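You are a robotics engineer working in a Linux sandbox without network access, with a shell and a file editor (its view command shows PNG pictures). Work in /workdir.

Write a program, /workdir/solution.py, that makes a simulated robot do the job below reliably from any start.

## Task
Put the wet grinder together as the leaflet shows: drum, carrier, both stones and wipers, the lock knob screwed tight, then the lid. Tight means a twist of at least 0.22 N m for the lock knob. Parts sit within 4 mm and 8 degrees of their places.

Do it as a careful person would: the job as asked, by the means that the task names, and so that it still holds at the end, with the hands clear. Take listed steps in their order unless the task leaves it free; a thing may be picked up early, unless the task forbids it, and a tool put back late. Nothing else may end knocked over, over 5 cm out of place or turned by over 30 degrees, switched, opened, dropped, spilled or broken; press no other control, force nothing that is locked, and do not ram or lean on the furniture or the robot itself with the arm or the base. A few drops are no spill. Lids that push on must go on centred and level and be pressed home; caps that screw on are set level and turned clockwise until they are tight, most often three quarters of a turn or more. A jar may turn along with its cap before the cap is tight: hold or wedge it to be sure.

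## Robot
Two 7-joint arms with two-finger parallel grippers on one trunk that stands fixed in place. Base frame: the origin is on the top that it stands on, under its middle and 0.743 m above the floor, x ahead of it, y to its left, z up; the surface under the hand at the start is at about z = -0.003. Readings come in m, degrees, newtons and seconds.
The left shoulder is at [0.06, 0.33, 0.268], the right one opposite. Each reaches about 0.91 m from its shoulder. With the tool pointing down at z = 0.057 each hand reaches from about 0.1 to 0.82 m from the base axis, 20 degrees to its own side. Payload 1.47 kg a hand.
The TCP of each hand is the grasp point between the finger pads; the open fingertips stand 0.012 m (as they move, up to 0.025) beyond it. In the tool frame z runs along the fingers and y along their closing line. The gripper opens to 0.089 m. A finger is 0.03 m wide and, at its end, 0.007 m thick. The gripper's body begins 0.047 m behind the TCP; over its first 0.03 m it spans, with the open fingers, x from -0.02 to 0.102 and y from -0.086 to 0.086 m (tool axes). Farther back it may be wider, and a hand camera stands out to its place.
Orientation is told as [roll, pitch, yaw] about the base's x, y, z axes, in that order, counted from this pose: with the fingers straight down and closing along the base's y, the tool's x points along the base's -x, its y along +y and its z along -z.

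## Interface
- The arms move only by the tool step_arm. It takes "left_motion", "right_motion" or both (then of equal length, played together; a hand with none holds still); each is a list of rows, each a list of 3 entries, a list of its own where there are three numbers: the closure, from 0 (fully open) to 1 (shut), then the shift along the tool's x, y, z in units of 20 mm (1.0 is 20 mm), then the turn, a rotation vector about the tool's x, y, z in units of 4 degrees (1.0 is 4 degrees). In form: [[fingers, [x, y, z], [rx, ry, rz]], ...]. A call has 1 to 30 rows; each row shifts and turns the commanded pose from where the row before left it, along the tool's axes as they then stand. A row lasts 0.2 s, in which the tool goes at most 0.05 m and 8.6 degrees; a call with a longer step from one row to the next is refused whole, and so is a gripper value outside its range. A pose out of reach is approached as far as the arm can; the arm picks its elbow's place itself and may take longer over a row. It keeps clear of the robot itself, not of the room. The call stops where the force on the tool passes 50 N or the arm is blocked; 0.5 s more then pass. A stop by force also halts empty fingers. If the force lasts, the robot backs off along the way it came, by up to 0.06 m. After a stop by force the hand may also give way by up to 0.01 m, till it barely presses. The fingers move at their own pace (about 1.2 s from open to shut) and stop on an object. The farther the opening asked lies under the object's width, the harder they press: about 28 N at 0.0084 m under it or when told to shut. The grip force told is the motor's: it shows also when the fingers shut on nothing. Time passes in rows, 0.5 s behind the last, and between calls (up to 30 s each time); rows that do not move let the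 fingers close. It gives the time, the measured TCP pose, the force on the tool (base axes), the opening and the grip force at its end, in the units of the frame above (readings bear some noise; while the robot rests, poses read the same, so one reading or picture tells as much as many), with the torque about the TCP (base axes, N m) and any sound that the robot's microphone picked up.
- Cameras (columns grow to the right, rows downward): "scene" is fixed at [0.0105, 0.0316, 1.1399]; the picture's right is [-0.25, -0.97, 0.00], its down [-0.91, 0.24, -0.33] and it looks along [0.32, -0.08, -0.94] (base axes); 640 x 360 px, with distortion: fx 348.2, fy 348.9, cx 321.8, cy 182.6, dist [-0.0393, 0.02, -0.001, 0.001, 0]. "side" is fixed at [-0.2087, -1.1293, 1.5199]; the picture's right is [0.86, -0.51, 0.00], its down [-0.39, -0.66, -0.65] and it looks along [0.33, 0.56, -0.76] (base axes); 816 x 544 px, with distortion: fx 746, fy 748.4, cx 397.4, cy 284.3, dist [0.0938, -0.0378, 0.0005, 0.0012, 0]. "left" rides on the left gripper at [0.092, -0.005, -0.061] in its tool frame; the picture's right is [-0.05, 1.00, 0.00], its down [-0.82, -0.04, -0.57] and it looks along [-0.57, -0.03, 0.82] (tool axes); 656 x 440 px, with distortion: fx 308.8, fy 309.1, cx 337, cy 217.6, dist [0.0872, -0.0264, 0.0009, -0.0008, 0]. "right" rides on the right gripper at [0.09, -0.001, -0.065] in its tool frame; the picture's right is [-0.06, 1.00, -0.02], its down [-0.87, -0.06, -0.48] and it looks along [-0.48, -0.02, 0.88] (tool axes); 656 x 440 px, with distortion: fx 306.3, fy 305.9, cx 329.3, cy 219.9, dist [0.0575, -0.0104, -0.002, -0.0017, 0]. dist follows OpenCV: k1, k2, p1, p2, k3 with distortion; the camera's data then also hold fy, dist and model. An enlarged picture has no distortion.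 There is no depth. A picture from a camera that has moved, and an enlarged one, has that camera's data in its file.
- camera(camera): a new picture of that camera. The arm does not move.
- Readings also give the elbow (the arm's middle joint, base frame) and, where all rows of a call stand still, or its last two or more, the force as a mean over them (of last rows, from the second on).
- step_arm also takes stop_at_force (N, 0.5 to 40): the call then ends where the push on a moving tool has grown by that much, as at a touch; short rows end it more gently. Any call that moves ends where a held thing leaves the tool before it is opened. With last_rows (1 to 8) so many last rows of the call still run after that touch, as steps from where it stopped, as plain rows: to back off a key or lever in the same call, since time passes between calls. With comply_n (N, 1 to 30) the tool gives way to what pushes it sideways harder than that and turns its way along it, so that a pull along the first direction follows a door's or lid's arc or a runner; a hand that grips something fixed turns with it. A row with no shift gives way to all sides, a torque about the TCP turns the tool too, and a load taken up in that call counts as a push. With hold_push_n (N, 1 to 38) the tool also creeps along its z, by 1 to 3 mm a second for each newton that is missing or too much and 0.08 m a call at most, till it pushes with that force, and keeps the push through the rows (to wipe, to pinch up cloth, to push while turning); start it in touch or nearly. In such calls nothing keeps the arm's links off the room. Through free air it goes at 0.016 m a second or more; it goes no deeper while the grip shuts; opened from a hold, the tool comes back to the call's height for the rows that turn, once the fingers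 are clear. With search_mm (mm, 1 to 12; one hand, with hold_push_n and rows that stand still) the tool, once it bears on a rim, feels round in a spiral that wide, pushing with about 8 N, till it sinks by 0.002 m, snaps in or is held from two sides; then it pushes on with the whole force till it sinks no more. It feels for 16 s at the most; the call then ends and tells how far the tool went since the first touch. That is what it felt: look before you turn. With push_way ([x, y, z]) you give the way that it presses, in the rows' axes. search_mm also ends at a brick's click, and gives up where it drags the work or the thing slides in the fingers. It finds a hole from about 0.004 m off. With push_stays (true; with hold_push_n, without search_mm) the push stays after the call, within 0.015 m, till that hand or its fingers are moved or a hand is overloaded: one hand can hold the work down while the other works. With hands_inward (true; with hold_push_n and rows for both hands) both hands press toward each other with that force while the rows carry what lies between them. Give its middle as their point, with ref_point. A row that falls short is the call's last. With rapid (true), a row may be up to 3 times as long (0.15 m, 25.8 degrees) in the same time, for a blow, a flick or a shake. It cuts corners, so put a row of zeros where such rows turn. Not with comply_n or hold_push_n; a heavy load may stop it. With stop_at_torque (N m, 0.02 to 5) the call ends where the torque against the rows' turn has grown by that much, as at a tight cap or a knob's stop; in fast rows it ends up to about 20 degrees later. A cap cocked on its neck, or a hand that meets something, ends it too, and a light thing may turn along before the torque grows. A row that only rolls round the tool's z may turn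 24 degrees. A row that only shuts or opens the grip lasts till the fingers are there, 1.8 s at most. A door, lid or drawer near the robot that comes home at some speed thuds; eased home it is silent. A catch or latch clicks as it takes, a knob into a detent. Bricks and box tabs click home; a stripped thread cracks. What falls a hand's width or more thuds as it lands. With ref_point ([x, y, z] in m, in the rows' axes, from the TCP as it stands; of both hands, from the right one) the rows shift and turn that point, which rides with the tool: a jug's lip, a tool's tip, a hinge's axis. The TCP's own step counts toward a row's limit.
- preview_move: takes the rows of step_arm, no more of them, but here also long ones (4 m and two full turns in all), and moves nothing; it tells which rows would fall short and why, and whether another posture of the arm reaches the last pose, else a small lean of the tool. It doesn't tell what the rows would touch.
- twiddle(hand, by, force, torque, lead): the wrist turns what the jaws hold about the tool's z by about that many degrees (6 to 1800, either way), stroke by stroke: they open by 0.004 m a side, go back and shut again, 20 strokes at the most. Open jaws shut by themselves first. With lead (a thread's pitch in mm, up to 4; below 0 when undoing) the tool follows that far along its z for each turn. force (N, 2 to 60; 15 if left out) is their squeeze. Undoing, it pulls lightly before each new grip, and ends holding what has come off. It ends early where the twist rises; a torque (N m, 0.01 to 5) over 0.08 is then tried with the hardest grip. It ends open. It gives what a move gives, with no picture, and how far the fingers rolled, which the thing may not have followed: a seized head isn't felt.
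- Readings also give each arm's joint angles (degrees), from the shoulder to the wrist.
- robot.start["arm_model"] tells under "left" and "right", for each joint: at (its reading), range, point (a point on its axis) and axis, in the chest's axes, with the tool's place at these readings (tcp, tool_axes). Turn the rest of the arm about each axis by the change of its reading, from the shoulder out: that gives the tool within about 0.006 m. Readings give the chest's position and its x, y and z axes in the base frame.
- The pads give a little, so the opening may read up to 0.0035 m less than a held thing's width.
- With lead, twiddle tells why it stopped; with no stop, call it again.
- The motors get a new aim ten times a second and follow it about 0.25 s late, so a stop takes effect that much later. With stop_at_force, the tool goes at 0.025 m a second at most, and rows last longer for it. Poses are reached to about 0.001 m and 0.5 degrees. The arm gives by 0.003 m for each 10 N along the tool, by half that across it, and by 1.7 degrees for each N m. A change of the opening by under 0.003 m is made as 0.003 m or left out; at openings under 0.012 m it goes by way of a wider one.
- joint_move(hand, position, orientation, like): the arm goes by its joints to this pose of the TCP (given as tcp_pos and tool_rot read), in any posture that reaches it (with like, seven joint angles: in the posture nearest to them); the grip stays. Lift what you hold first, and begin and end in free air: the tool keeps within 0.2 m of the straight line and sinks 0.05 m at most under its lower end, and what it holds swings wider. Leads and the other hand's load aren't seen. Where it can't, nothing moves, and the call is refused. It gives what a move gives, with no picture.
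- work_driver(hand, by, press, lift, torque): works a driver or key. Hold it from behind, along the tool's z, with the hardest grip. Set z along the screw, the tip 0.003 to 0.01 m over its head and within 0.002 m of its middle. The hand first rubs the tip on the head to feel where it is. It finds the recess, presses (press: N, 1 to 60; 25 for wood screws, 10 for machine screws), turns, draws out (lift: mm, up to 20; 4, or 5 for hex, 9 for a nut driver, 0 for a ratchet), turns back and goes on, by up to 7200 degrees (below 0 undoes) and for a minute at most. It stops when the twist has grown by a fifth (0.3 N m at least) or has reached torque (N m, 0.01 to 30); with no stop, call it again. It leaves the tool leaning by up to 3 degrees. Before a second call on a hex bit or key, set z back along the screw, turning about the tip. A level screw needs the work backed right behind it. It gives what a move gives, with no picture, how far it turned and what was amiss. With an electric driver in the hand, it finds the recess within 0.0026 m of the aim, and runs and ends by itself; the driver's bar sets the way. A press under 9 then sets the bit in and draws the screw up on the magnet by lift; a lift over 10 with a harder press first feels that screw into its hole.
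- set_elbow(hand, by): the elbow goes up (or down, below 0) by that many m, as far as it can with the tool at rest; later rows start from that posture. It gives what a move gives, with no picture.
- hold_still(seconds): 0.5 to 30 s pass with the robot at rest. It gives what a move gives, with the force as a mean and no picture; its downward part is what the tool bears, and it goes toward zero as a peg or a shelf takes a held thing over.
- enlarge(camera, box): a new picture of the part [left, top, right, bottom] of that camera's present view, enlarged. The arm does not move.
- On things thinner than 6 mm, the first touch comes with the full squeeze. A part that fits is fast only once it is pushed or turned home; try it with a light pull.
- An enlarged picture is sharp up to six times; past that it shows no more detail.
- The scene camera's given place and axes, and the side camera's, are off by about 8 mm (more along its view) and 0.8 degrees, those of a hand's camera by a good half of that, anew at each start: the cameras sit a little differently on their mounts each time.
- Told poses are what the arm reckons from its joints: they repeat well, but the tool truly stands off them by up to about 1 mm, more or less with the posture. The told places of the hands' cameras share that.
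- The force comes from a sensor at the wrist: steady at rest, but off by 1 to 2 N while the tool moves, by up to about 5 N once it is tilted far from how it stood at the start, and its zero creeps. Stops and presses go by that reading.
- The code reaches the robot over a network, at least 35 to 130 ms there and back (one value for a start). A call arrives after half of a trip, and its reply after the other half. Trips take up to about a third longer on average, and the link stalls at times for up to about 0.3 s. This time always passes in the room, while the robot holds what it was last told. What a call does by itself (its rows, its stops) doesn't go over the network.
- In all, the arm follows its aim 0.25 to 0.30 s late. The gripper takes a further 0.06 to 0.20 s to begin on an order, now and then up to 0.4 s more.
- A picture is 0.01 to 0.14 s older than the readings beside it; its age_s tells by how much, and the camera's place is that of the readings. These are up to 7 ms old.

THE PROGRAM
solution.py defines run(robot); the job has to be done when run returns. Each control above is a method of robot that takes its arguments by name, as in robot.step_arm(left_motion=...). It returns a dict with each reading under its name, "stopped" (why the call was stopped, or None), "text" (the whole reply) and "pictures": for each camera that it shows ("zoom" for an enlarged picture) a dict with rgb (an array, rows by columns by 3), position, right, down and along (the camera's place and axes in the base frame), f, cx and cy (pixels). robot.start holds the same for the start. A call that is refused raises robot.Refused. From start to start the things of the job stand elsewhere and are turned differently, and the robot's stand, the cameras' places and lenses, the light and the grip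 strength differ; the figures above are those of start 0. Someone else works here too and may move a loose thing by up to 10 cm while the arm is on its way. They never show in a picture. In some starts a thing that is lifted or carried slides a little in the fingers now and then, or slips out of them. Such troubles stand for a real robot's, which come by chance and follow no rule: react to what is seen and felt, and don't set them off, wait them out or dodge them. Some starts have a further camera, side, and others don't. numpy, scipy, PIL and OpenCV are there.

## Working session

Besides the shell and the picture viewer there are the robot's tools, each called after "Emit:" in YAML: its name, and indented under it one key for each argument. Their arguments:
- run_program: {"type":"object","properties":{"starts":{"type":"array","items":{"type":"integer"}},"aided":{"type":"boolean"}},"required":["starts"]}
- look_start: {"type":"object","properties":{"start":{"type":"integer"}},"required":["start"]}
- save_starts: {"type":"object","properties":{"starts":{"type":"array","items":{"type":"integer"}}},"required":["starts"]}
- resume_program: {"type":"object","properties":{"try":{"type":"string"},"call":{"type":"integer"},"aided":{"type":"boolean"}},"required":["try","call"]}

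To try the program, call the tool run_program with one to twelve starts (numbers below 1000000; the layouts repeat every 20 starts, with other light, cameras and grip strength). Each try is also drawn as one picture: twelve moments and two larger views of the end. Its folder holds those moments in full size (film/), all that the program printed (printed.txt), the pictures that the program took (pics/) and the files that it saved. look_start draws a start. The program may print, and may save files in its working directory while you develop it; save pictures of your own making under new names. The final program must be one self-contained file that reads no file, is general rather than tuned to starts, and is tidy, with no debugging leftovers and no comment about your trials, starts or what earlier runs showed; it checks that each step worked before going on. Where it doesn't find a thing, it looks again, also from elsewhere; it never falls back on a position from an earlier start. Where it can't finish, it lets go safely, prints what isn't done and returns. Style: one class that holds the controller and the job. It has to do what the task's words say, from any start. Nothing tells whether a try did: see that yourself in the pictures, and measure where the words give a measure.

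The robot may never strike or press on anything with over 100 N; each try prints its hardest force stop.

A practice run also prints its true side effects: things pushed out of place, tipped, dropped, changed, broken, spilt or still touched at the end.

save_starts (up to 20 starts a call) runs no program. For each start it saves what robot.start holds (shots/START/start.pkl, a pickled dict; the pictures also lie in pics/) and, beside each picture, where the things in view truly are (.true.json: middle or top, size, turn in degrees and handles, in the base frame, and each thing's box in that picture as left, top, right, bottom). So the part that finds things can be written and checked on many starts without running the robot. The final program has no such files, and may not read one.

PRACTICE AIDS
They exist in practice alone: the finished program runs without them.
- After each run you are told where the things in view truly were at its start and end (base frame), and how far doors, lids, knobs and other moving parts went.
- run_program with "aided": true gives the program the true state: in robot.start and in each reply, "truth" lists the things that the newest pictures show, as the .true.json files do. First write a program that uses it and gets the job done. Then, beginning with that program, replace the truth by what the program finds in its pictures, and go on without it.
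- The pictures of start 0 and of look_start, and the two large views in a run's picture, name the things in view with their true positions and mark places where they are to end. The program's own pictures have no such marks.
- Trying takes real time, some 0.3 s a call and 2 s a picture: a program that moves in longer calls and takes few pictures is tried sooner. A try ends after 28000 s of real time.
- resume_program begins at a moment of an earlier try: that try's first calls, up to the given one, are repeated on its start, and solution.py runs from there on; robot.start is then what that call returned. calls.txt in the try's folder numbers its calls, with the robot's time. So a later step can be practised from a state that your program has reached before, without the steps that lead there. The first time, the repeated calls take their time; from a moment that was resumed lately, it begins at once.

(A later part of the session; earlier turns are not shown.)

```bash
cd /workdir && cat dev/core.py dev/shapes.py
```

```text
"""Assembles a table-top wet grinder: drum, carrier, stones, wipers, lock knob and lid.

Every part is found in the hand cameras by fitting the edges of its shape to the picture.
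Shapes are given in mm at nominal size; the size of the actual set is measured on the base.
"""
from functools import cache
from types import SimpleNamespace as Bag

import cv2
import numpy as np
from scipy.spatial import ConvexHull
from scipy.spatial.transform import Rotation

# ---------------------------------------------------------------- poses

DOWN = np.diag([-1.0, 1.0, -1.0])
UP = np.array([0.0, 0.0, 1.0])


def rot(degrees):
    return Rotation.from_rotvec(degrees, degrees=True).as_matrix()


def rotvec(R):
    return Rotation.from_matrix(R[:3, :3]).as_rotvec(degrees=True)


def pose(R=np.eye(3), p=(0, 0, 0)):
    T = np.eye(4)
    T[:3, :3], T[:3, 3] = R, p
    return T


def shift(x=0.0, y=0.0, z=0.0):
    return pose(p=(x, y, z))


def turn(x=0.0, y=0.0, z=0.0):
    return pose(rot([x, y, z]))


def nudge(step):
    """The pose for a shift in mm and a turn in degrees."""
    return pose(rot(step[3:6]), np.asarray(step[:3]) / 1000)


def sized(scale):
    return np.diag([scale, scale, scale, 1.0])


def inv(T):
    return np.linalg.inv(T)


def apply(T, points):
    return np.asarray(points) @ T[:3, :3].T + T[:3, 3]


def norm(v):
    return np.linalg.norm(v, axis=-1)


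def heading(v):
    return np.degrees(np.arctan2(v[1], v[0]))


def angle(a, b):
    return np.degrees(np.arctan2(norm(np.cross(a, b)), a @ b))


def wrap(degrees, period=360.0):
    return (degrees + period / 2) % period - period / 2


# ---------------------------------------------------------------- shapes

def box(x0, x1, y0, y1, z0, z1):
    return np.array([[x, y, z] for x in (x0, x1) for y in (y0, y1) for z in (z0, z1)], float)


def lathe(profile, sides=48):
    a = np.arange(sides) * 2 * np.pi / sides
    return np.vstack([np.c_[r * np.cos(a), r * np.sin(a), np.full(sides, z)] for r, z in profile])


def slab(half_x, half_y, radii, levels, steps=4):
    """A rectangle with round corners at each (inset, z) of levels."""
    a = (np.arange(4)[:, None] + np.linspace(0, 1, steps + 1)).ravel() * np.pi / 2
    radius = np.repeat(np.broadcast_to(radii, 4), steps + 1)[:, None]
    middles = np.repeat([[1, 1], [-1, 1], [-1, -1], [1, -1]], steps + 1, 0) * ([half_x, half_y] - radius)
    return np.vstack([np.c_[middles + (radius - inset) * np.c_[np.cos(a), np.sin(a)], np.full(len(a), z)]
                      for inset, z in levels])


def extrude(outline_yz, x0, x1):
    return np.array([[x, y, z] for x in (x0, x1) for y, z in outline_yz], float)


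def paired(solids):
    """The solids and their copies half a turn about z."""
    return [*solids, *(solid * [-1, -1, 1] for solid in solids)]


def make_model(solids, loops=(), bulk=(), step=2.0):
    """Edge samples and faces of convex solids.

    Loops are closed lines on faces that look up. Bulk takes room and hides things, but is not fitted.
    """
    parts = [*solids, *bulk]
    corners = np.vstack([*parts, *loops])
    planes, edges, first = [], [], 0
    for k, solid in enumerate(parts):
        hull = ConvexHull(solid)
        faces = hull.equations
        planes.append(np.unique(np.round(faces, 5), axis=0))
        for f, (triangle, neighbours) in enumerate(zip(hull.simplices + first, hull.neighbors)):
            for c, g in enumerate(neighbours):
                if g > f and faces[f, :3] @ faces[g, :3] < 0.9999:
                    edges.append((triangle[c - 1], triangle[c - 2], k, *faces[f, :3], *faces[g, :3]))
        first += len(solid)
    for loop in loops:
        edges += [(first + c, first + (c + 1) % len(loop), -1, *UP, *UP) for c in range(len(loop))]
        first += len(loop)
    edges = np.array(edges)
    i, j, owner = edges[:, :3].astype(int).T
    length = norm(corners[j] - corners[i])
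    count = np.maximum(1, np.round(length / np.where(owner < len(solids), step, 4))).astype(int)
    e = np.repeat(np.arange(len(edges)), count)
    t = np.concatenate([(np.arange(n) + 0.5) / n for n in count])[:, None]
    points = corners[i[e]] * (1 - t) + corners[j[e]] * t
    shown = owner[e] < len(solids)
    for k, faces in enumerate(planes):
        shown &= ((points @ faces[:, :3].T + faces[:, 3]).max(1) > 0.05) | (owner[e] == k) | (owner[e] < 0)
    e = e[shown]
    return Bag(points=points[shown] / 1000, along=(corners[j[e]] - corners[i[e]]) / length[e, None],
               n1=edges[e, 3:6], n2=edges[e, 6:9], drawn=owner[e] < 0,
               weight=np.minimum(1, length[e] / count[e] / step), cloud=points / 1000, corners=corners / 1000,
               solids=[s / 1000 for s in parts], planes=[faces * [1, 1, 1, 0.001] for faces in planes],
               bounds=np.array([[s.min(0), s.max(0)] for s in parts]) / 1000)


def clearance(model, points, limit=0.02):
    """About how near the points come to the model, up to a limit; below zero inside."""
    points = points[((points > model.bounds.min((0, 1)) - limit) & (points < model.bounds.max((0, 1)) + limit)).all(1)]
    for faces, (low, high) in zip(model.planes, model.bounds if len(points) else ()):
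        near = points[((points > low - limit) & (points < high + limit)).all(1)]
        if len(near):
            limit = min(limit, (near @ faces[:, :3].T + faces[:, 3]).max(1).min())
        if limit < 0:
            break
    return limit


def hidden(model, eye, points):
    """Which sight lines from the eye to the points pass through the model."""
    ray = points - eye
    end = 1 - 0.0004 / norm(ray)
    hit = np.zeros(len(points), bool)
    for faces in model.planes:
        rate = ray @ faces[:, :3].T
        t = -(faces[:, :3] @ eye + faces[:, 3] + 0.00005) / np.where(np.abs(rate) < 1e-12, 1e-12, rate)
        enter, leave = np.where(rate < 0, t, 0).max(1), np.where(rate >= 0, t, 1e9).min(1)
        hit |= (0 < enter) & (enter < leave) & (enter < end)
    return hit


# ---------------------------------------------------------------- pictures

def camera_pose(picture):
    U, _, Vt = np.linalg.svd(np.c_[picture["right"], picture["down"], picture["along"]])
    return pose(U @ Vt, picture["position"])


def make_view(picture):
    return Bag(rgb=picture["rgb"], told=camera_pose(picture), f=picture["f"],
               centre=np.array([picture["cx"], picture["cy"]]) - 0.5, screens=[],
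               image=cv2.GaussianBlur(np.sqrt(picture["rgb"].astype(np.float32) / 255), (0, 0), 0.8))


def project(view, points):
    """Pixels of points that are given in the camera's frame."""
    return points[..., :2] / np.maximum(points[..., 2:], 1e-3) * view.f + view.centre


def inside(view, pixels, margin=3):
    return ((pixels > margin) & (pixels < np.array(view.rgb.shape[1::-1]) - 1 - margin)).all(-1)


def sample(image, pixels):
    pixels = pixels.astype(np.float32)
    return cv2.remap(image, pixels[..., 0], pixels[..., 1], cv2.INTER_LINEAR, borderMode=cv2.BORDER_REPLICATE)


def outline(view, model, M):
    """The edge samples of a model (M: model to camera) that a view shows, their pixels and pixel normals."""
    eye = inv(M)[:3, 3]
    front1, front2 = (((eye - model.points) * n).sum(1) > 0 for n in (model.n1, model.n2))
    k = np.flatnonzero((front1 != front2) | (front1 & model.drawn))
    k = k[inside(view, project(view, apply(M, model.points[k])))]
    k = k[~hidden(model, eye, model.points[k])]
    for screen, to_screen in view.screens:
        k = k[~hidden(screen, to_screen[:3, 3], apply(to_screen @ M, model.points[k]))]
    pixels = project(view, apply(M, model.points[k]))
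    tangent = project(view, apply(M, model.points[k] + model.along[k] * 1e-4)) - pixels
    return k, pixels, tangent[:, ::-1] * [1, -1] / np.maximum(norm(tangent), 1e-9)[:, None]


def edge_offsets(image, pixels, normals, reach):
    """How far along each normal the likeliest edge lies, and how strong it is."""
    steps = np.arange(-np.ceil(reach) - 2, np.ceil(reach) + 3)
    line = pixels[:, None] + steps[:, None] * normals[:, None]
    profile = sum(sample(image, line + a * normals[:, None, ::-1] * [1, -1]) for a in range(-2, 3)) / 5
    slope = norm(profile[:, 2:] - profile[:, :-2]) / 2
    before, here, after = slope[:, :-2], slope[:, 1:-1], slope[:, 2:]
    peaks = (here >= before) & (here > after) & (here > 0.004)
    score = peaks * np.sqrt(here) * np.exp(-1.1 * (steps[2:-2] / reach) ** 2)
    best = np.arange(len(pixels)), score.argmax(1)
    bend = np.minimum(before[best] - 2 * here[best] + after[best], -1e-9)
    return steps[2:-2][best[1]] + 0.5 * (before[best] - after[best]) / bend, here[best] * peaks[best]


def fit(sights, place, spread, reaches):
    """Fits models to the edges in views.

    sights lists (view, model); place(x) gives each one's model-to-camera matrix; spread is how far each
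    entry of x is expected to stray from zero; reaches tells, round by round, how many mm away edges are
    sought. Returns x and, for each sight, the share of its outline that lies on an edge.
    """
    x, prior = np.zeros(len(spread)), np.diag(1 / np.asarray(spread, float) ** 2)
    shares = np.zeros(len(sights))
    for reach in reaches:
        Ms = np.array(place(x))
        dMs = np.array([np.array(place(x + 1e-3 * e)) - Ms for e in np.eye(len(x))]) * 1e3
        rows = [np.zeros((0, len(x) + 2))]
        for n, ((view, model), M) in enumerate(zip(sights, Ms)):
            k, pixels, normals = outline(view, model, M)
            if len(k) < 5:
                continue
            points = np.c_[model.points[k], np.ones(len(k))]
            seen = points @ M[:3].T
            window = max(1.5, reach / 1000 * view.f / seen[:, 2].mean())
            offset, strength = edge_offsets(view.image, pixels, normals, window)
            lever = np.c_[normals, -(normals * seen[:, :2]).sum(1) / seen[:, 2]] * view.f / seen[:, 2:]
            jacobian = np.einsum("ka,jab,kb->kj", lever, dMs[:, n, :3], points, optimize=True)
            weight = 0.2 * np.minimum(1, strength / 0.02) * model.weight[k]
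            rows.append(np.c_[jacobian * 3 / window, offset * 3 / window, weight])
            shares[n] = np.average((strength > 0.006) & (np.abs(offset) < 0.7 * window), weights=model.weight[k])
        rows = np.vstack(rows)
        A, b, step = rows[:, :-2], rows[:, -2], np.zeros(len(x))
        for harshness in (0.3, 0.3, 1, 1, 1):
            weighted = A.T * rows[:, -1] / (1 + harshness * (b - A @ step) ** 2)
            step = np.linalg.solve(weighted @ A + prior, weighted @ b - prior @ x)
        x = x + step
    return x, shares


# ---------------------------------------------------------------- the parts and the robot

def base_model():
    flats = np.vstack([box(-x, x, -y, y, 153.5, 165.5) for x, y in ((3.95, 3.65), (5.35, 1.46))])
    panel = slab(68.16, 36.69, [32.7, 17.7, 17.7, 32.7], [(0, 106.6), (0, 108.65), (1.8, 110.45)]) + [0, 153.6, 0]
    return make_model(
        [lathe([(62.8, 64.3), (62.8, 71.3)], 32), lathe([(5.57, 71.3), (5.57, 153.5)], 16), flats,
         lathe([(3.68, 165.5), (3.68, 176.65), (2.33, 178)], 16), panel],
        bulk=[slab(99, 156, 50, [(0, 0), (0, 63)], 2) + [0, 57, 0],
              slab(80, 49, 25, [(0, 63), (0, 98), (8, 105)], 2) + [0, 153.6, 0]], step=1.5)


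def drum_model():
    wall = lathe([(87, 0), (87, 106), (88, 0), (89, 106)], 24).reshape(4, 24, 3)
    return make_model(
        [lathe([(11.05, 10.6), (11.05, 78.2)], 24)],
        [lathe([(89.23, 106.3)], 64), lathe([(86.28, 106.3)], 64), lathe([(85.47, 10.6)], 64),
         lathe([(6.44, 78.2)], 24)],
        [lathe([(86, 0), (86, 10.5)], 24), *(wall[:, [k - 1, k]].reshape(-1, 3) for k in range(24))])


def carrier_model():
    half = [box(-19.92, 19.92, 25.97, 29.43, 0, 79.53), box(-72.8, 72.8, 25.97, 29.43, 0, 7.5),
            box(-6.4, 6.4, 29.43, 42.1, 53, 66.4), box(-7.36, 7.36, 42.1, 74.42, 52.4, 67.06)]
    for x0, x1 in ((15.74, 20.28), (68.52, 73)):
        prong = extrude([(4.54, 0), (26.5, 0), (26.5, 13.7), (14.7, 35.5), (10.35, 35.5), (4.54, 26.4)], x0, x1)
        half += [prong, prong * [1, -1, 1], box(x0, x1, -4.54, 4.54, 0, 13.15)]
    hole = box(-6.04, 6.04, -4.19, 4.19, 79.53, 79.53)[[0, 2, 6, 4]]
    slot = box(-4.64, 4.64, 43.53, 73.19, 67.06, 67.06)[[0, 2, 6, 4]]
    return make_model([box(-11.97, 11.97, -25.97, 25.97, 67.5, 79.53), *paired(half)], [hole, *paired([slot])])


def stone_model():
    roller = lathe([(22.26, -20.88), (23.08, -20.06), (23.08, 20.06), (22.26, 20.88)], 32)
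    axle = lathe([(3.61, -30.35), (3.61, 30.35)], 16)
    return make_model([roller[:, [2, 0, 1]], axle[:, [2, 0, 1]]], step=1.5)


def wiper_model():
    head = slab(6.44, 16.64, 1.62, [(1.62, -17.2), (0, -15.6), (0, -1.62), (1.62, 0)], 2)
    return make_model([head, box(-1.81, 1.81, -12, 12, -83, -16)], step=1.5)


def knob_model():
    lobes = np.radians(np.arange(6) * 60)[:, None]
    rim = (11.74 * np.exp(1j * lobes) + 5.8 * np.exp(1j * (lobes + np.radians([-30, -15, 0, 15, 30])))).ravel()
    body = [np.c_[rim.real, rim.imag, np.full(len(rim), z)] for z in (6.86, 20.05)]
    return make_model([np.vstack([*body, lathe([(14.55, 21.93)], 24)])], bulk=[lathe([(9, 0), (9, 6.8)], 8)], step=1.0)


def lid_model():
    return make_model([lathe([(90.64, 8.5), (90.64, 9)], 64), lathe([(11.04, 26.2), (8.34, 30.1)], 24),
                       lathe([(8.34, 30.1), (11.35, 43.3), (10.73, 44.7)], 24)], step=1.5)


def fingertip(gap):
    """How far the fingertips stand beyond the TCP at an opening, both in mm."""
    return np.sqrt(55 ** 2 - (gap / 2 - 9) ** 2) - 29.7


@cache
def hand_model(gap):
    """The gripper with its camera in the tool's frame, at an opening in mm."""
    y, tip = gap / 2, fingertip(gap)

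    def plate(half, y0, y1, end, corner):
        return slab(half, 20, corner, [(0, y + y0), (0, y + y1)], 3)[:, [0, 2, 1]] + [0, 0, tip + end - 20]

    def link(outline_yz):
        swing = rot([-np.degrees(np.arcsin((y - 9) / 55)), 0, 0])
        return extrude(outline_yz, -1, 1) @ swing.T

    side = [plate(14.64, 0, 1.95, -1.28, 2.7), plate(15.9, 1.95, 6.9, 0, 3.8), plate(7.7, 6.9, 14, -10.3, 2)]
    links = [box(-16, 16, y - 0.1, y + 7, tip - 42, tip - 34),
             extrude(np.add([(7, -30), (14, -30), (33, -58), (27, -68), (4, -50)], [y, tip]), -8, 8),
             link([(-6, -5), (20, 5), (29, 44), (22, 55), (-6, 60)]) * [7, 1, 1] + [0, 35, -90.9],
             link([(-6, -5), (6, -5), (6, 61), (-6, 61)]) * [16, 1, 1] + [0, 20, -75.9]]
    body = [np.vstack([box(-24, 24, -30, 30, -60, -47), box(-30, 30, -50, 50, -100, -80), lathe([(40, -150)], 8)]),
            box(-57, -30, -18, 18, -121, -83), box(76, 113, -24, 24, -102, -60), box(30, 100, -16, 16, -150, -100),
            lathe([(48, -150), (48, -290)], 8)]
    return make_model(paired(side), bulk=[*paired(links), *body], step=1.0)


def stand_model():
    """The camera pole and the feet of the arms, in the base frame."""
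    feet = [lathe([(66, 0), (66, 20), (58, 200)], 12) + [60, y, 0] for y in (-330, 330)]
    return make_model([], bulk=[lathe([(55, 0), (55, 90)], 12), box(-120, 66, -30, 30, 80, 120),
                                box(-150, 24, -24, 24, 120, 600), *feet])
```

```bash
cd /workdir && cat dev/body.py
```

```text
# ---------------------------------------------------------------- the job

SIDES = {"left": 1, "right": -1}
ORDER = ("drum", "carrier", "stone", "stone", "wiper", "wiper", "knob", "lid")

# For each kind of part: its shape; what carries it in the end; its places on that (mm); how far above its
# place it first meets something; from how high it may be left to slide home; its symmetry about z (degrees).
KINDS = {
    "base": Bag(model=base_model(), period=360),
    "drum": Bag(model=drum_model(), host="base", seats=[(0, 0, 71.3)], entry=107, slack=0, period=0),
    "carrier": Bag(model=carrier_model(), host="base", seats=[(0, 0, 85.9)], entry=92, slack=0, period=180),
    "stone": Bag(model=stone_model(), host="carrier", seats=[(44.4, 0, 19.3), (-44.4, 0, 19.3)], entry=96,
                 slack=14, period=180),
    "wiper": Bag(model=wiper_model(), host="carrier", seats=[(0, 58.3, 84.3), (0, -58.3, 84.3)], entry=90,
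                 slack=42, period=180),
    "knob": Bag(model=knob_model(), host="base", seats=[(0, 0, 165.5)], entry=13, slack=0, period=60),
    "lid": Bag(model=lid_model(), host="drum", seats=[(0, 0, 97.8)], entry=9, slack=0, period=0),
}
STAND = stand_model()


def facing(yaw, lean=(0, 0, 0)):
    """The tool pointing down, turned by yaw and then leaned by a rotation vector."""
    return rot(lean) @ rot([0, 0, yaw]) @ DOWN


def align(a, b):
    """The smallest rotation that takes direction a to direction b."""
    axis = np.cross(a, b)
    return rot(axis / max(norm(axis), 1e-12) * angle(a, b))


def between(A, B, share):
    D = inv(A) @ B
    return A @ pose(rot(rotvec(D) * share), D[:3, 3] * share)


class Grinder:
    """Drives both arms and puts the grinder together."""

    def __init__(self, robot):
        self.robot = robot
        self.now = dict(robot.start)
        self.shoulder, self.mount, self.lens = {}, {}, {}
        for hand in SIDES:
            point = robot.start["arm_model"][hand]["point"][1]
            self.shoulder[hand] = np.add(robot.start["chest position"], point)
            self.lens[hand] = make_view(robot.start["pictures"][hand])
            self.mount[hand] = inv(self.tool(hand)) @ self.lens[hand].told
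        self.error = {hand: np.eye(4) for hand in SIDES}
        self.closure = {hand: 0.0 for hand in SIDES}
        self.scale, self.table = 1.08, -0.005
        self.things = []

    # ------------------------------------------------------------ readings

    def call(self, control, **arguments):
        reply = getattr(self.robot, control)(**arguments)
        self.now.update(reply)
        return reply

    def tool(self, hand):
        turned = Rotation.from_euler("xyz", self.now[hand + "_tool_rot"], degrees=True).as_matrix()
        return pose(turned @ DOWN, self.now[hand + "_tcp_pos"])

    def gap(self, hand):
        return self.now[hand + "_finger_gap"] * 1000

    def camera(self, hand):
        return self.tool(hand) @ self.mount[hand] @ self.error[hand]

    def mm(self, *lengths):
        """Metres on the actual set for nominal mm."""
        return np.squeeze(lengths) * self.scale / 1000

    def where(self, thing):
        return self.tool(thing.hand) @ thing.pose if thing.hand else thing.pose

    def corners(self, thing, T=None):
        return apply((self.where(thing) if T is None else T) @ sized(self.scale), KINDS[thing.kind].model.corners)

    def load(self, hand):
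        return next((thing for thing in self.things if thing.hand == hand), None)

    def fitted(self, kind):
        return [thing for thing in self.things if thing.kind == kind and thing.seat is not None]

    # ------------------------------------------------------------ motion

    def polar(self, hand, T):
        """A tool pose as radius, azimuth, height, yaw and leans, all as seen from the arm's foot."""
        out = T[:3, 3] - self.shoulder[hand]
        lean = align(UP, -T[:3, 2])
        yaw = heading((lean.T @ T[:3, :3] @ DOWN)[:, 0])
        leans = rot([0, 0, -heading(out)]) @ rotvec(lean)
        return np.array([norm(out[:2]), heading(out), T[2, 3], (yaw - heading(out)) % 360, *leans[:2]])

    def from_polar(self, hand, c):
        around = rot([0, 0, c[1]])
        return pose(facing(c[1] + c[3], around @ [*c[4:], 0]), self.shoulder[hand] * [1, 1, 0] + around @ [c[0], 0, c[2]])

    def polar_now(self, hand):
        """The present pose, its yaw counted the way the wrist is wound."""
        c = self.polar(hand, self.tool(hand))
        wound = 180 + SIDES[hand] * self.now[hand + "_joint angles"][6]
        c[3] = wound + wrap(c[3] - wound)
        return c

    def rows(self, hand, path):
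        steps = [inv(A) @ B for A, B in zip([self.tool(hand), *path], path)]
        return [[self.closure[hand], list(D[:3, 3] / 0.02), list(rotvec(D) / 4)] for D in steps]

    def play(self, hand, path, **options):
        """Runs the tool along a path of poses; tells why it was stopped, if it was."""
        rows = self.rows(hand, path)
        for first in range(0, len(rows), 30):
            stopped = self.call("step_arm", **{hand + "_motion": rows[first:first + 30]}, **options)["stopped"]
            if stopped:
                return stopped
        return None

    def move(self, hand, T, pace=0.02, **options):
        """A straight move at pace m a row."""
        start = self.tool(hand)
        D = inv(start) @ T
        count = int(max(norm(D[:3, 3]) / pace, norm(rotvec(D)) / 6)) + 1
        return self.play(hand, [between(start, T, k / count) for k in range(1, count + 1)] + [T] * 2, **options)

    def settle(self, hand, T):
        """Moves through free air till the tool reads as asked."""
        for _ in range(4):
            D = inv(self.tool(hand)) @ T
            if norm(D[:3, 3]) < 0.0002 and norm(rotvec(D)) < 0.12:
                return
            if self.move(hand, T):
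                raise RuntimeError(f"the {hand} hand was stopped")
        if norm(self.tool(hand)[:3, 3] - T[:3, 3]) > 0.002:
            raise RuntimeError(f"the {hand} hand does not get there")

    def grip(self, hand, gap):
        """Sets the opening in mm; 0 holds."""
        self.closure[hand] = float(np.clip(1 - gap / 88.8, 0, 1))
        self.play(hand, [self.tool(hand)])

    def cruise(self, T, thing=None, held=None):
        """The TCP height from which the hand and its load pass over everything."""
        points = hand_model(46).corners
        if thing:
            points = np.vstack([points, self.corners(thing, thing.pose if held is None else held)])
        tops = [self.corners(other)[:, 2].max() for other in self.things if not other.hand]
        return max([self.table + self.mm(178), *tops]) + 0.025 - (points @ T[2, :3]).min()

    def route(self, hand, a, T, height):
        """The corners of the way up, round the arm's foot and down, in polar form."""
        b = self.polar(hand, T)
        return [a, np.r_[a[:2], max(a[2], height), a[3:]], np.r_[b[:2], max(b[2], height), b[3:]], b]

    def travel(self, hand, T):
        """Goes to a pose over the top of everything, with the other arm out of the way."""
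        self.make_room(hand)
        self.sweep(hand, T)

    def sweep(self, hand, T):
        height = max(self.cruise(end, self.load(hand)) for end in (self.tool(hand), T))
        corners, path = self.route(hand, self.polar_now(hand), T, height), []
        for a, b in zip(corners, corners[1:]):
            marks = [self.from_polar(hand, a + (b - a) * k / 10) for k in range(11)]
            steps = [inv(A) @ B for A, B in zip(marks, marks[1:])]
            count = int(np.ceil(14 * max(max(norm(D[:3, 3]) / 0.04, norm(rotvec(D)) / 7.5) for D in steps) - 1e-3))
            eased = 0.5 - 0.5 * np.cos(np.linspace(0, np.pi, count + 1)[1:])
            path += [self.from_polar(hand, a + (b - a) * share) for share in eased]
        stopped = self.play(hand, path + [T] * 3)
        if stopped or norm(self.tool(hand)[:3, 3] - T[:3, 3]) > 0.015:
            raise RuntimeError(f"the {hand} hand did not arrive: {stopped or 'out of reach'}")

    def park(self, hand):
        T = self.from_polar(hand, [0.26, 50 * SIDES[hand], 0.4, 180 - 60 * SIDES[hand], 0, 0])
        if norm(self.tool(hand)[:3, 3] - T[:3, 3]) > 0.02:
            self.sweep(hand, T)

    def make_room(self, hand):
        self.park("left" if hand == "right" else "right")

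    # ------------------------------------------------------------ reach and room

    def strain(self, hand, T):
        """How awkward a pose is for an arm; infinite where it is surely out of reach."""
        out = T[:3, 3] - 0.247 * T[:3, 2] - self.shoulder[hand]
        across = out * [1, 1, 0] - T[:3, 2] * (out[:2] @ T[:2, 2])
        wrist = norm(out - 0.076 * across / norm(across))
        _, azimuth, _, yaw, sideways, _ = self.polar(hand, T)
        if not 0.115 < wrist < 0.65 or abs(yaw - 180) > 168 or abs(azimuth) > 125:
            return np.inf
        return (max(0, 0.17 - wrist) * 40 + max(0, wrist - 0.45) * 5 + max(0, wrist - 0.6) * 60
                + ((yaw - 180) / 170) ** 4 + abs(sideways) / 60)

    def reaches(self, hand, stops, height=0.0):
        """Whether the arm can go from stop to stop."""
        self.make_room(hand)
        here, path = self.polar_now(hand), []
        for T in stops:
            _, a, b, here = self.route(hand, here, T, max(height, self.cruise(T)))
            path += [self.from_polar(hand, a + (b - a) * k / 4) for k in range(5)] + [T]
        try:
            reply = self.robot.preview_move(**{hand + "_motion": self.rows(hand, path)})
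        except self.robot.Refused:
            return False
        return "every row is in reach" in reply["text"]

    def room(self, T, gap, but=None):
        """How near the hand comes to anything at a pose, up to 10 mm."""
        hand = hand_model(round(gap))
        least = min(0.01, apply(T, hand.corners)[:, 2].min() - self.table)
        others = [(KINDS[thing.kind].model, thing.pose @ sized(self.scale))
                  for thing in self.things if not thing.hand and thing is not but]
        for model, M in [(STAND, shift(z=self.table)), *others]:
            least = clearance(hand, apply(inv(T) @ M, model.cloud), least)
            least = clearance(model, apply(inv(M) @ T, hand.cloud), least)
            if least <= 0:
                break
        return least

    # ------------------------------------------------------------ seeing

    def viewpoint(self, hand, target, yaw, slant, distance):
        """The tool pose that shows a target from a distance, slant degrees off the vertical."""
        mount = self.mount[hand]
        ray = mount[:3, :3] @ rot([5, 0, 0]) @ UP
        pitch = rot([0, np.degrees(np.arctan2(-ray[0], ray[2])) - slant, 0])
        at = np.array(target, float)
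        for _ in range(8):
            R = rot([0, 0, heading(at - self.shoulder[hand]) + yaw]) @ pitch @ DOWN
            T = pose(R, target - R @ (mount[:3, 3] + ray * distance))
            at = (at + T[:3, 3]) / 2
        return T

    def look(self, hand, points=None):
        """A picture from a hand, enlarged round some points if they are given."""
        size = np.array(self.lens[hand].rgb.shape[1::-1])
        middle = half = size / 2
        if points is not None:
            pixels = np.clip(project(self.lens[hand], apply(inv(self.camera(hand)), points)), 0, size)
            half = half * np.clip((np.ptp(pixels, axis=0) * 1.08 / size).max() + 0.04, 1 / 6, 1)
            middle = np.clip((pixels.min(0) + pixels.max(0)) / 2, half, size - half)
        frame = [int(v) for v in (*(middle - half), *(middle + half))]
        view = make_view(self.call("enlarge", camera=hand, box=frame)["pictures"]["zoom"])
        view.hand, view.gap, view.tool = hand, self.gap(hand), view.told @ inv(self.mount[hand])
        return view

    def eye(self, view):
        return view.told @ self.error[view.hand]

    def screen(self, view, thing):
        """Notes in a view what may hide the thing."""
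        eye = self.eye(view)
        view.screens = [(hand_model(round(view.gap)), inv(view.tool) @ eye)]
        view.screens += [(KINDS[other.kind].model, inv(self.where(other) @ sized(self.scale)) @ eye)
                         for other in self.things if other is not thing]

    def refine(self, thing, views, T, spread, reaches):
        """Fits a thing to views, starting at pose T; gives the pose and how well the outline agrees."""
        for view in views:
            self.screen(view, thing)
        cameras, size = [inv(self.eye(view)) for view in views], sized(self.scale)
        x, shares = fit([(view, KINDS[thing.kind].model) for view in views],
                        lambda x: [camera @ T @ nudge(x) @ size for camera in cameras], spread, reaches)
        return T @ nudge(x), shares.mean()

    def calibrate(self, base):
        """Measures the cameras' mounting, the set's size and the table's height on the fingers and the base."""
        fingers, views = [], []
        for hand, side in SIDES.items():
            target = base.pose[:3, 3] + self.mm(0, 0, 120)
            for yaw, slant, distance in ((145, 50, 0.26), (80, 10, 0.4), (10, 14, 0.27), (-70, 35, 0.4),
                                         (-130, 48, 0.27)):
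                T = self.viewpoint(hand, target, 180 - side * yaw, slant, distance)
                if self.strain(hand, T) < np.inf and self.reaches(hand, [T]):
                    self.travel(hand, T)
                    shown = KINDS["base"].model.solids[:5 if distance > 0.3 else 4]
                    views.append(self.look(hand, apply(base.pose @ sized(self.scale), np.vstack(shown))))
                    self.screen(views[-1], base)
                    if distance > 0.3:
                        fingers += [self.look(hand, apply(self.tool(hand), box(-20, 20, 38 * k, 60 * k, -22, 20) / 1000))
                                    for k in (1, -1)]
        start = base.pose @ sized(self.scale)

        def unpack(x):
            errors = {"left": nudge(x[:6]), "right": nudge(x[6:12])}
            return errors, start @ nudge([*x[12:15], 0, 0, x[15]]) @ sized(1 + x[16] / 100)

        def place(x):
            errors, T = unpack(x)
            cameras = {hand: inv(self.mount[hand] @ errors[hand]) for hand in SIDES}
            return ([cameras[view.hand] @ inv(view.tool @ nudge(x[17 + 6 * k:])) @ T for k, view in enumerate(views)]
                    + [cameras[view.hand] for view in fingers])

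        sights = [(view, KINDS["base"].model) for view in views] + [(view, hand_model(88.8)) for view in fingers]
        spread = [4, 4, 6, 0.4, 0.4, 0.4] * 2 + [10, 10, 6, 4, 5] + [0.25, 0.25, 0.25, 0.03, 0.03, 0.03] * len(views)
        x, shares = fit(sights, place, spread, (14, 12, 10, 8, 6, 4, 3, 2, 1.5, 1, 0.7, 0.5, 0.5))
        self.error, T = unpack(x)
        self.scale = norm(T[:3, 0])
        base.pose, self.table = T @ sized(1 / self.scale), T[2, 3]
        note("calibrated", x[:17], self.scale, base.pose[:3, 3] * 1000, shares)

    # ------------------------------------------------------------ planning

    def grasps(self, thing):
        """Ways to hold a thing: the tool's pose in its frame, the width in mm and a cost."""
        leans = (0, 12, -12, 25, -25)
        height, depth, ways = {
            "drum": (70, 14, [(yaw, lean, 0, 22.1, 0) for yaw in range(0, 360, 30) for lean in leans[:3]]),
            "carrier": (73.5, 7.5, [(yaw, lean, 0, 24, 0) for yaw in (90, 270) for lean in (0, 9, -9)]),
            "stone": (0, 4.5, [(yaw, lean, roll, 46.2, abs(lean) / 10) for yaw in (0, 180) for lean in (0, 6, -6, 15, -15)
                               for roll in (0, 10, -10, 20, -20)]),
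            "wiper": (-8, 7, [(yaw, lean, 0, 12.9 if yaw % 180 else 33.3, 0 if yaw % 180 else 3)
                              for yaw in range(0, 360, 90) for lean in leans]),
            "knob": (14.5, 7, [(yaw, lean, 0, 30, 0) for yaw in range(0, 360, 60) for lean in leans]),
            "lid": (41, 9, [(yaw, lean, 0, 22.7, 0) for yaw in range(0, 360, 30) for lean in leans[:3]]),
        }[thing.kind]
        for yaw, lean, roll, width, cost in ways:
            width *= self.scale
            reach = self.mm(depth) * (1 - abs(lean) / 60) - fingertip(width) / 1000
            G = pose(facing(yaw), self.mm(0, 0, height)) @ turn(x=roll) @ turn(y=lean) @ shift(z=reach)
            yield Bag(pose=G, width=width, lean=lean, cost=cost + abs(lean) / 10 + abs(roll) / 20)

    def seats(self, kind):
        """The free places for a kind of part, by number."""
        host = self.fitted(KINDS[kind].host)[0]
        taken = [thing.seat for thing in self.fitted(kind)]
        level = pose(rot([0, 0, heading(host.pose[:3, 0])]))
        return {number: pose(level[:3, :3], apply(host.pose, self.mm(*spot)))
                for number, spot in enumerate(KINDS[kind].seats) if number not in taken}

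    def seating(self, kind, held, goal, near=None):
        """The tool pose that brings a part to a goal; held is the part's pose in the tool's frame.

        Where the part is round, the hand stays upright (stones) or keeps the yaw of the pose near.
        """
        T = goal @ inv(held)
        if kind == "stone":
            down = inv(goal)[:3, :3] @ T[:3, 2]
            return goal @ turn(x=-heading([-down[2], down[1]])) @ inv(held)
        if near is not None and kind in ("drum", "lid", "knob"):
            return goal @ turn(z=wrap(heading(near[:3, 1]) - heading(T[:3, 1]))) @ inv(held)
        return T

    def lowest(self, thing, T, width):
        """How far above pose T the hand has room to let go of a thing; None if that is too high."""
        for lift in np.arange(0, self.mm(KINDS[thing.kind].slack) + 1e-4, 0.001):
            if all(self.room(shift(z=lift + more) @ T, width + 4, thing) > 0.001 for more in (0, 0.01, 0.03)):
                return lift
        return None

    def puts(self, hand, thing, grasp, held, goals):
        """The ways to bring a held thing to one of the goals, the easiest first."""
        period, found = KINDS[thing.kind].period, []
        for seat, goal in goals.items():
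            for yaw in range(0, 360, 180 if period == 180 else 30):
                T = self.seating(thing.kind, held, goal @ turn(z=yaw))
                top = shift(z=max(0, self.cruise(T, thing, held) - T[2, 3])) @ T
                cost = max(self.strain(hand, T), self.strain(hand, top))
                if cost < np.inf:
                    found.append(Bag(cost=cost, seat=seat, yaw=yaw, tool=T, height=top[2, 3]))
        return sorted(found, key=lambda put: put.cost)

    def plan(self, thing, goals, upright=False):
        """Chooses the hand, the grasp and the way to put a thing at one of the goals."""
        ways = []
        for grasp in self.grasps(thing):
            for hand in SIDES:
                T = thing.pose @ grasp.pose
                cost = grasp.cost + max(self.strain(hand, T), self.strain(hand, self.hover(T)))
                cost += 10 * max(0, norm(apply(T, [0.1, 0, -0.08])[:2] - self.shoulder[hand][:2]) - 0.5)
                if cost < np.inf and not (upright and grasp.lean):
                    ways += [Bag(cost=cost + put.cost, hand=hand, grasp=grasp, put=put, checked=False)
                             for put in self.puts(hand, thing, grasp, inv(grasp.pose), goals)[:4]]
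        asked = 0
        while ways and asked < 25:
            way = ways.pop(int(np.argmin([way.cost for way in ways])))
            grasp, T = way.grasp, thing.pose @ way.grasp.pose
            if way.checked:
                asked += 1
                if self.reaches(way.hand, [self.hover(T), T], way.put.height) and self.reaches(way.hand, [way.put.tool], way.put.height):
                    return way
                continue
            if not hasattr(grasp, "room"):
                grasp.room, grasp.gap = max((min(self.room(step, gap) for step in self.approach(T)), gap)
                                            for gap in (grasp.width + 16, grasp.width + 8))
            lift = self.lowest(thing, way.put.tool, grasp.width) if grasp.room > 0.001 else None
            if lift is not None:
                way.cost += max(0, 0.005 - grasp.room) * 500 + lift * 100
                way.checked = True
                ways.append(way)
        return None

    def hover(self, T):
        return T @ shift(z=-0.06)

    def approach(self, T):
        return ([T @ shift(z=-back) for back in (0, 0.008, 0.02, 0.04)]
                + [shift(z=up) @ self.hover(T) for up in (0, 0.04, 0.08)] + [shift(z=up) @ T for up in (0.02, 0.05)])

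    # ------------------------------------------------------------ handling

    def pick(self, thing, way):
        hand, grasp = way.hand, way.grasp
        self.travel(hand, self.hover(thing.pose @ grasp.pose))
        self.grip(hand, grasp.gap + 14)
        view = self.look(hand, self.corners(thing))
        T, share = self.refine(thing, [view], thing.pose, [3, 3, 0.5, 0.1, 1.5 if thing.kind == "stone" else 0.1, 3], (5, 4, 3, 2, 1.5, 1, 0.7))
        show(self, view, thing, T, "pick", share)
        thing.pose = T
        T = thing.pose @ grasp.pose
        self.grip(hand, grasp.gap)
        self.settle(hand, T @ shift(z=-0.035))
        if self.move(hand, T, 0.003, stop_at_force=5):
            raise RuntimeError(f"the fingers met something on the way to the {thing.kind}")
        self.grip(hand, 0)
        self.play(hand, [self.tool(hand)] * 2)
        note("grip", self.gap(hand), grasp.width, self.now[hand + "_gripper_force"], self.now[hand + "_contact_force"])
        if abs(self.gap(hand) + 1.5 - grasp.width) > 3.5:
            raise RuntimeError(f"the {thing.kind} is not in the fingers")
        thing.hand, thing.pose, thing.width = hand, inv(self.tool(hand)) @ thing.pose, grasp.width
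        self.move(hand, shift(z=0.04) @ self.tool(hand), 0.008)
        note("lifted", self.gap(hand), self.now[hand + "_contact_force"])

    def check_hold(self, thing):
        """Measures how the thing lies in the fingers."""
        hand = thing.hand
        if self.gap(hand) < thing.width / 2:
            raise RuntimeError(f"the {thing.kind} slipped out")
        view = self.look(hand, self.corners(thing))
        self.screen(view, thing)
        camera, size = inv(self.mount[hand] @ self.error[hand]), sized(self.scale)
        x, shares = fit([(view, KINDS[thing.kind].model)], lambda x: [camera @ nudge(x) @ thing.pose @ size],
                        [3, 0.3, 3, 0.5, 4, 0.5], (5, 4, 3, 2, 1.5, 1, 0.7))
        thing.pose = nudge(x) @ thing.pose
        show(self, view, thing, self.where(thing), "hold", shares[0], x)

    def put(self, thing, put):
        hand, kind = thing.hand, KINDS[thing.kind]
        goal = self.seats(thing.kind)[put.seat] @ turn(z=put.yaw)
        above = shift(z=self.mm(kind.entry) + 0.012)
        self.travel(hand, above @ put.tool)
        self.check_hold(thing)
        T = self.seating(thing.kind, thing.pose, goal, put.tool)
        lift = self.lowest(thing, T, thing.width) or 0
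        self.settle(hand, above @ T)
        stopped = self.move(hand, shift(z=lift if lift else -0.003) @ T, 0.002, stop_at_force=6)
        note("lowered", thing.kind, lift, stopped, (inv(goal) @ self.where(thing))[:3, 3] * 1000, self.now[hand + "_contact_force"], self.now[hand + "_moment"])
        if thing.kind == "knob":
            for _ in range(3):
                reply = self.call("twiddle", hand=hand, by=1800, lead=1.25, torque=0.33)
                note(reply["fingers rolled"], reply["strokes"], reply["stopped"], (inv(goal) @ self.where(thing))[:3, 3] * 1000)
                if reply["stopped"]:
                    break
        if thing.kind == "lid":
            self.play(hand, [self.tool(hand)] * 6, hold_push_n=15)
            note("pressed", (inv(goal) @ self.where(thing))[:3, 3] * 1000)
        thing.pose, thing.hand, thing.seat = goal, None, put.seat
        self.grip(hand, thing.width + 4)
        self.move(hand, shift(z=0.03) @ self.tool(hand), 0.005)
        self.move(hand, shift(z=0.05) @ self.tool(hand))
        self.grip(hand, 88.8)
        view = self.look(hand, self.corners(thing))
        T, share = self.refine(thing, [view], goal, [2, 2, 2, 1, 1, 2], (3, 2, 1.5, 1, 0.7))
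        show(self, view, thing, T, "placed", share)

    def run(self):
        for hand in SIDES:
            self.park(hand)
        self.survey()
        for kind in ORDER:
            loose = [thing for thing in self.things if thing.kind == kind and thing.seat is None]
            ways = [(self.plan(thing, self.seats(kind), kind == "knob"), thing) for thing in loose]
            way, thing = min((pair for pair in ways if pair[0]), key=lambda pair: pair[0].cost)
            note("plan", kind, way.hand, way.cost, way.grasp.lean, way.grasp.room, self.polar(way.hand, thing.pose @ way.grasp.pose), self.polar(way.hand, way.put.tool))
            self.pick(thing, way)
            self.put(thing, way.put)
        for hand in SIDES:
            self.park(hand)


def run(robot):
    Grinder(robot).run()
```

```bash
cd /workdir && cat dev/tail0.py dev/dv.py dev/mont.py
```

```text
# ---- dev tail
import pickle,time
np.set_printoptions(suppress=True,linewidth=200,precision=2)
NAMES={'base':'wet grinder base','drum':'grinder drum','carrier':'roller carrier','stone':'roller stone','wiper':'batter wiper','knob':'lock knob','lid':'grinder lid'}
COUNT=[0,0]
def note(*a): print('[%d]'%COUNT[1],*[round(float(x),4) if isinstance(x,(float,np.floating)) else x[:75] if isinstance(x,str) and x.startswith('stopped in') else x for x in a],file=open('log.txt','a'))
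def show(g,view,thing,T,tag,share,x=None):
    im=(255*(view.rgb/255.)**0.7).astype(np.uint8)[...,::-1].copy()
    for p in outline(view,KINDS[thing.kind].model,inv(g.eye(view))@T@sized(g.scale))[1]: cv2.circle(im,(int(p[0]*16),int(p[1]*16)),10,(0,255,0),-1,cv2.LINE_AA,4)
    im=im[::-1,::-1].copy(); cv2.putText(im,'%s %s %.2f'%(tag,thing.kind,share),(5,22),0,.8,(0,255,255),2)
    cv2.imwrite('v%02d_%s_%s.jpg'%(COUNT[0],tag,thing.kind),im); COUNT[0]+=1
    D=inv(g.where(thing))@T
    note(tag,thing.kind,'share',share,np.r_[D[:3,3]*1000,rotvec(D)] if x is None else x)
_call=Grinder.call
LAST={}
def call(self,control,**k):
    r=_call(self,control,**k)
    for key in r:
        if 'sound' in key or 'heard' in key: note('SOUND',r[key])
    for t in r.get('truth',[]):
        kind=next((a for a,b in NAMES.items() if b==t['name']),None)
        mine=[self.corners(th) for th in self.things if th.kind==kind]
        if mine and kind!='base':
            d=min(norm((c.min(0)+c.max(0))[:2]/2-t['centre'][:2]) for c in mine)
            if d>0.006 and LAST.get(kind)!=t['centre']: LAST[kind]=t['centre']; note('TRUTH differs',kind,d*1000,t['centre'],t['yaw'],t['tilt'])
    return r
Grinder.call=call
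class Counted:
    def __init__(s,r): s._r=r
    def __getattr__(s,k):
        f=getattr(s._r,k)
        if k in('start','Refused'): return f
        def g(**a): COUNT[1]+=1; return f(**a)
        return g
def run(robot):
    import traceback
    t=time.time(); g=Grinder(Counted(robot))
    try: g.run()
    except Exception:
        note('EXC',traceback.format_exc()[-600:]); print('EXC'); g.call('camera',camera='scene')
    note('real',time.time()-t,'cpu',time.process_time())
def survey(self):
    seen={}
    def take():
        for t in self.now.get('truth',[]):
            L=seen.setdefault(t['name'],[])
            if not any(norm(np.subtract(t['centre'],u['centre']))<0.01 for u in L): L.append(t)
    take(); self.call('camera',camera='scene'); take()
    t=seen[NAMES['base']][0]; self.scale=t['size'][1]/.312; self.table=t['foot_top_z'][0]
    for kind,name in NAMES.items():
        for t in seen[name]:
            T=pose(rot([0,0,t['yaw']]),[*t['centre'][:2],{'stone':t['centre'][2],'wiper':t['foot_top_z'][1]}.get(kind,self.table)])
            if kind=='base': T=T@shift(y=-self.mm(56.9))
            self.things.append(Bag(kind=kind,pose=T,hand=None,seat=0 if kind=='base' else None))
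    self.calibrate(self.things[0])
Grinder.survey=survey
# dev helpers on top of core
import pickle,sys,glob,inspect
from core import *
import scipy.sparse as sp
np.set_printoptions(suppress=True,linewidth=160,precision=2)
def pars(fn): return {k:float(p.default) for k,p in inspect.signature(fn).parameters.items()}
def loaddata(d,want=None):
    D=pickle.load(open(d+'/data.pkl','rb')); V=[]
    for e in D['views']:
        if want and not e['name'].startswith(want): continue
        p=dict(e['pic']);p['rgb']=cv2.imdecode(p['rgb'],1); v=make_view(p); v.hand=e['hand'];v.name=e['name'];v.gap=e['gap'];v.truth=e['truth'];v.pic=p
        v.mount=D['mount'][v.hand]; v.tool=v.told@inv(v.mount); V.append(v)
    return V,D
def draw(v,items):
    im=(255*(v.rgb/255.)**0.7).astype(np.uint8)[...,::-1].copy()
    for m,M in items:
        k,uv,n=outline(v,m,M)
        for p in uv: cv2.circle(im,(int(p[0]*16),int(p[1]*16)),10,(0,255,0),-1,cv2.LINE_AA,4)
    return im
def tile(ims,cols,out='m.png',sc=1,flip=True):
    ims=[cv2.resize(i[::-1,::-1] if flip else i,None,fx=sc,fy=sc,interpolation=cv2.INTER_AREA) for i in ims]
    h=max(i.shape[0] for i in ims);w=max(i.shape[1] for i in ims)
    W=np.zeros(((len(ims)+cols-1)//cols*h,cols*w,3),np.uint8)
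    for k,i in enumerate(ims): W[(k//cols)*h:(k//cols)*h+i.shape[0],(k%cols)*w:(k%cols)*w+i.shape[1]]=i
    cv2.imwrite(out,W)
def var(sig): return Bag(x=np.zeros(len(sig)),sig=np.array(sig,float))
def shapevar(fn,fixed=(),step=2.0,**kw):
    p={**pars(fn),**kw}; v=var([1e-4 if k in fixed else 3 for k in p]); v.keys=list(p);v.p0=np.array(list(p.values()));v.fn=fn;v.step=step; v.sig0=v.sig.copy(); return v
def par(sv): return dict(zip(sv.keys,sv.p0+sv.x))
def jfit(sights,reaches,free=True):
    """sights: Bag(view,shape,vars,M(*xs))"""
    shapes={id(s.shape):s.shape for s in sights}; allv={id(v):v for s in sights for v in s.vars}; allv.update(shapes)
    N=0
    for v in allv.values(): v.at=N;N+=len(v.x)
    for reach in reaches:
        for sv in shapes.values():
            sv.m=make_model(*sv.fn(**par(sv)),step=sv.step); i,j,t=sv.m.ij; sv.dP=[]
            for key in sv.keys:
                q=par(sv);q[key]+=0.01; so,lo=sv.fn(**q); V=np.vstack([*so,*lo])/1000
                sv.dP.append((V[i]*(1-t)+V[j]*t-sv.m.points)/0.01)
        blocks=[]
        for s in sights:
            xs=[v.x for v in s.vars]; M=s.M(*xs); s.now=M; m=s.shape.m
            k,uv,n=outline(s.view,m,M)
            if len(k)<5: s.res=-1; continue
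            P=np.c_[m.points[k],np.ones(len(k))]; Q=P@M[:3].T; win=max(1.5,reach/1000*s.view.f/Q[:,2].mean())
            off,st=edge_offsets(s.view.image,uv,n,win)
            lever=np.c_[n,-(n*Q[:,:2]).sum(1)/Q[:,2]]*s.view.f/Q[:,2:]
            J=[];idx=[]
            for a,v in enumerate(s.vars):
                for b in range(len(v.x)):
                    y=list(xs);y[a]=xs[a]+1e-3*np.eye(len(v.x))[b]
                    J.append(((P@(s.M(*y)-M)[:3].T)*lever).sum(1)*1e3);idx.append(v.at+b)
            for b,d in enumerate(s.shape.dP): J.append(((d[k]@M[:3,:3].T)*lever).sum(1)*free);idx.append(s.shape.at+b)
            blocks.append((np.array(J).T*3/win,off*3/win,0.2*np.minimum(1,st/0.02)*m.weight[k],np.array(idx)))
            s.res=np.median(np.abs(off[st>0]))*Q[:,2].mean()/s.view.f*1000 if (st>0).any() else -1
        pr=np.concatenate([1/v.sig**2 for v in allv.values()]); x0=np.concatenate([v.x for v in allv.values()]); dx=np.zeros(N)
        for sv in shapes.values(): x0[sv.at:sv.at+len(sv.x)]=0
        for hh in (.3,.3,1,1,1):
            H=np.diag(pr);g=-pr*x0
            for A,b,w,idx in blocks:
                W=A.T*w/(1+hh*(b-A@dx[idx])**2); H[np.ix_(idx,idx)]+=W@A; g[idx]+=W@b
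            dx=np.linalg.solve(H,g)
        for v in allv.values(): v.x=v.x+dx[v.at:v.at+len(v.x)]
    for s in sights: s.now=s.M(*[v.x for v in s.vars])
    for sv in shapes.values():
        sv.m=make_model(*sv.fn(**par(sv)),step=sv.step)
        if free: print(sv.fn.__name__,', '.join('%s=%.2f'%kv for kv in par(sv).items()))
RUNS=sorted(glob.glob('../runs/009_start*'))+sorted(glob.glob('../runs/008_start*'))
import sys,cv2,numpy as np
# usage: mont.py out cols scale [r] files...
out=sys.argv[1];cols=int(sys.argv[2]);sc=float(sys.argv[3]);fs=sys.argv[4:]
rot=False
if fs[0]=='r': rot=True;fs=fs[1:]
ims=[]
for f in fs:
    im=cv2.imread(f)
    if rot: im=im[::-1,::-1].copy()
    im=cv2.resize(im,None,fx=sc,fy=sc,interpolation=cv2.INTER_AREA if sc<1 else cv2.INTER_CUBIC)
    cv2.putText(im,'/'.join(f.split('/')[-3:])[-40:],(3,12),0,0.4,(0,255,255),1)
    ims.append(im)
h=max(i.shape[0] for i in ims);w=max(i.shape[1] for i in ims)
rows=(len(ims)+cols-1)//cols
W=np.zeros((rows*h,cols*w,3),np.uint8)
for k,i in enumerate(ims): W[(k//cols)*h:(k//cols)*h+i.shape[0],(k%cols)*w:(k%cols)*w+i.shape[1]]=i
cv2.imwrite(out,W)
```

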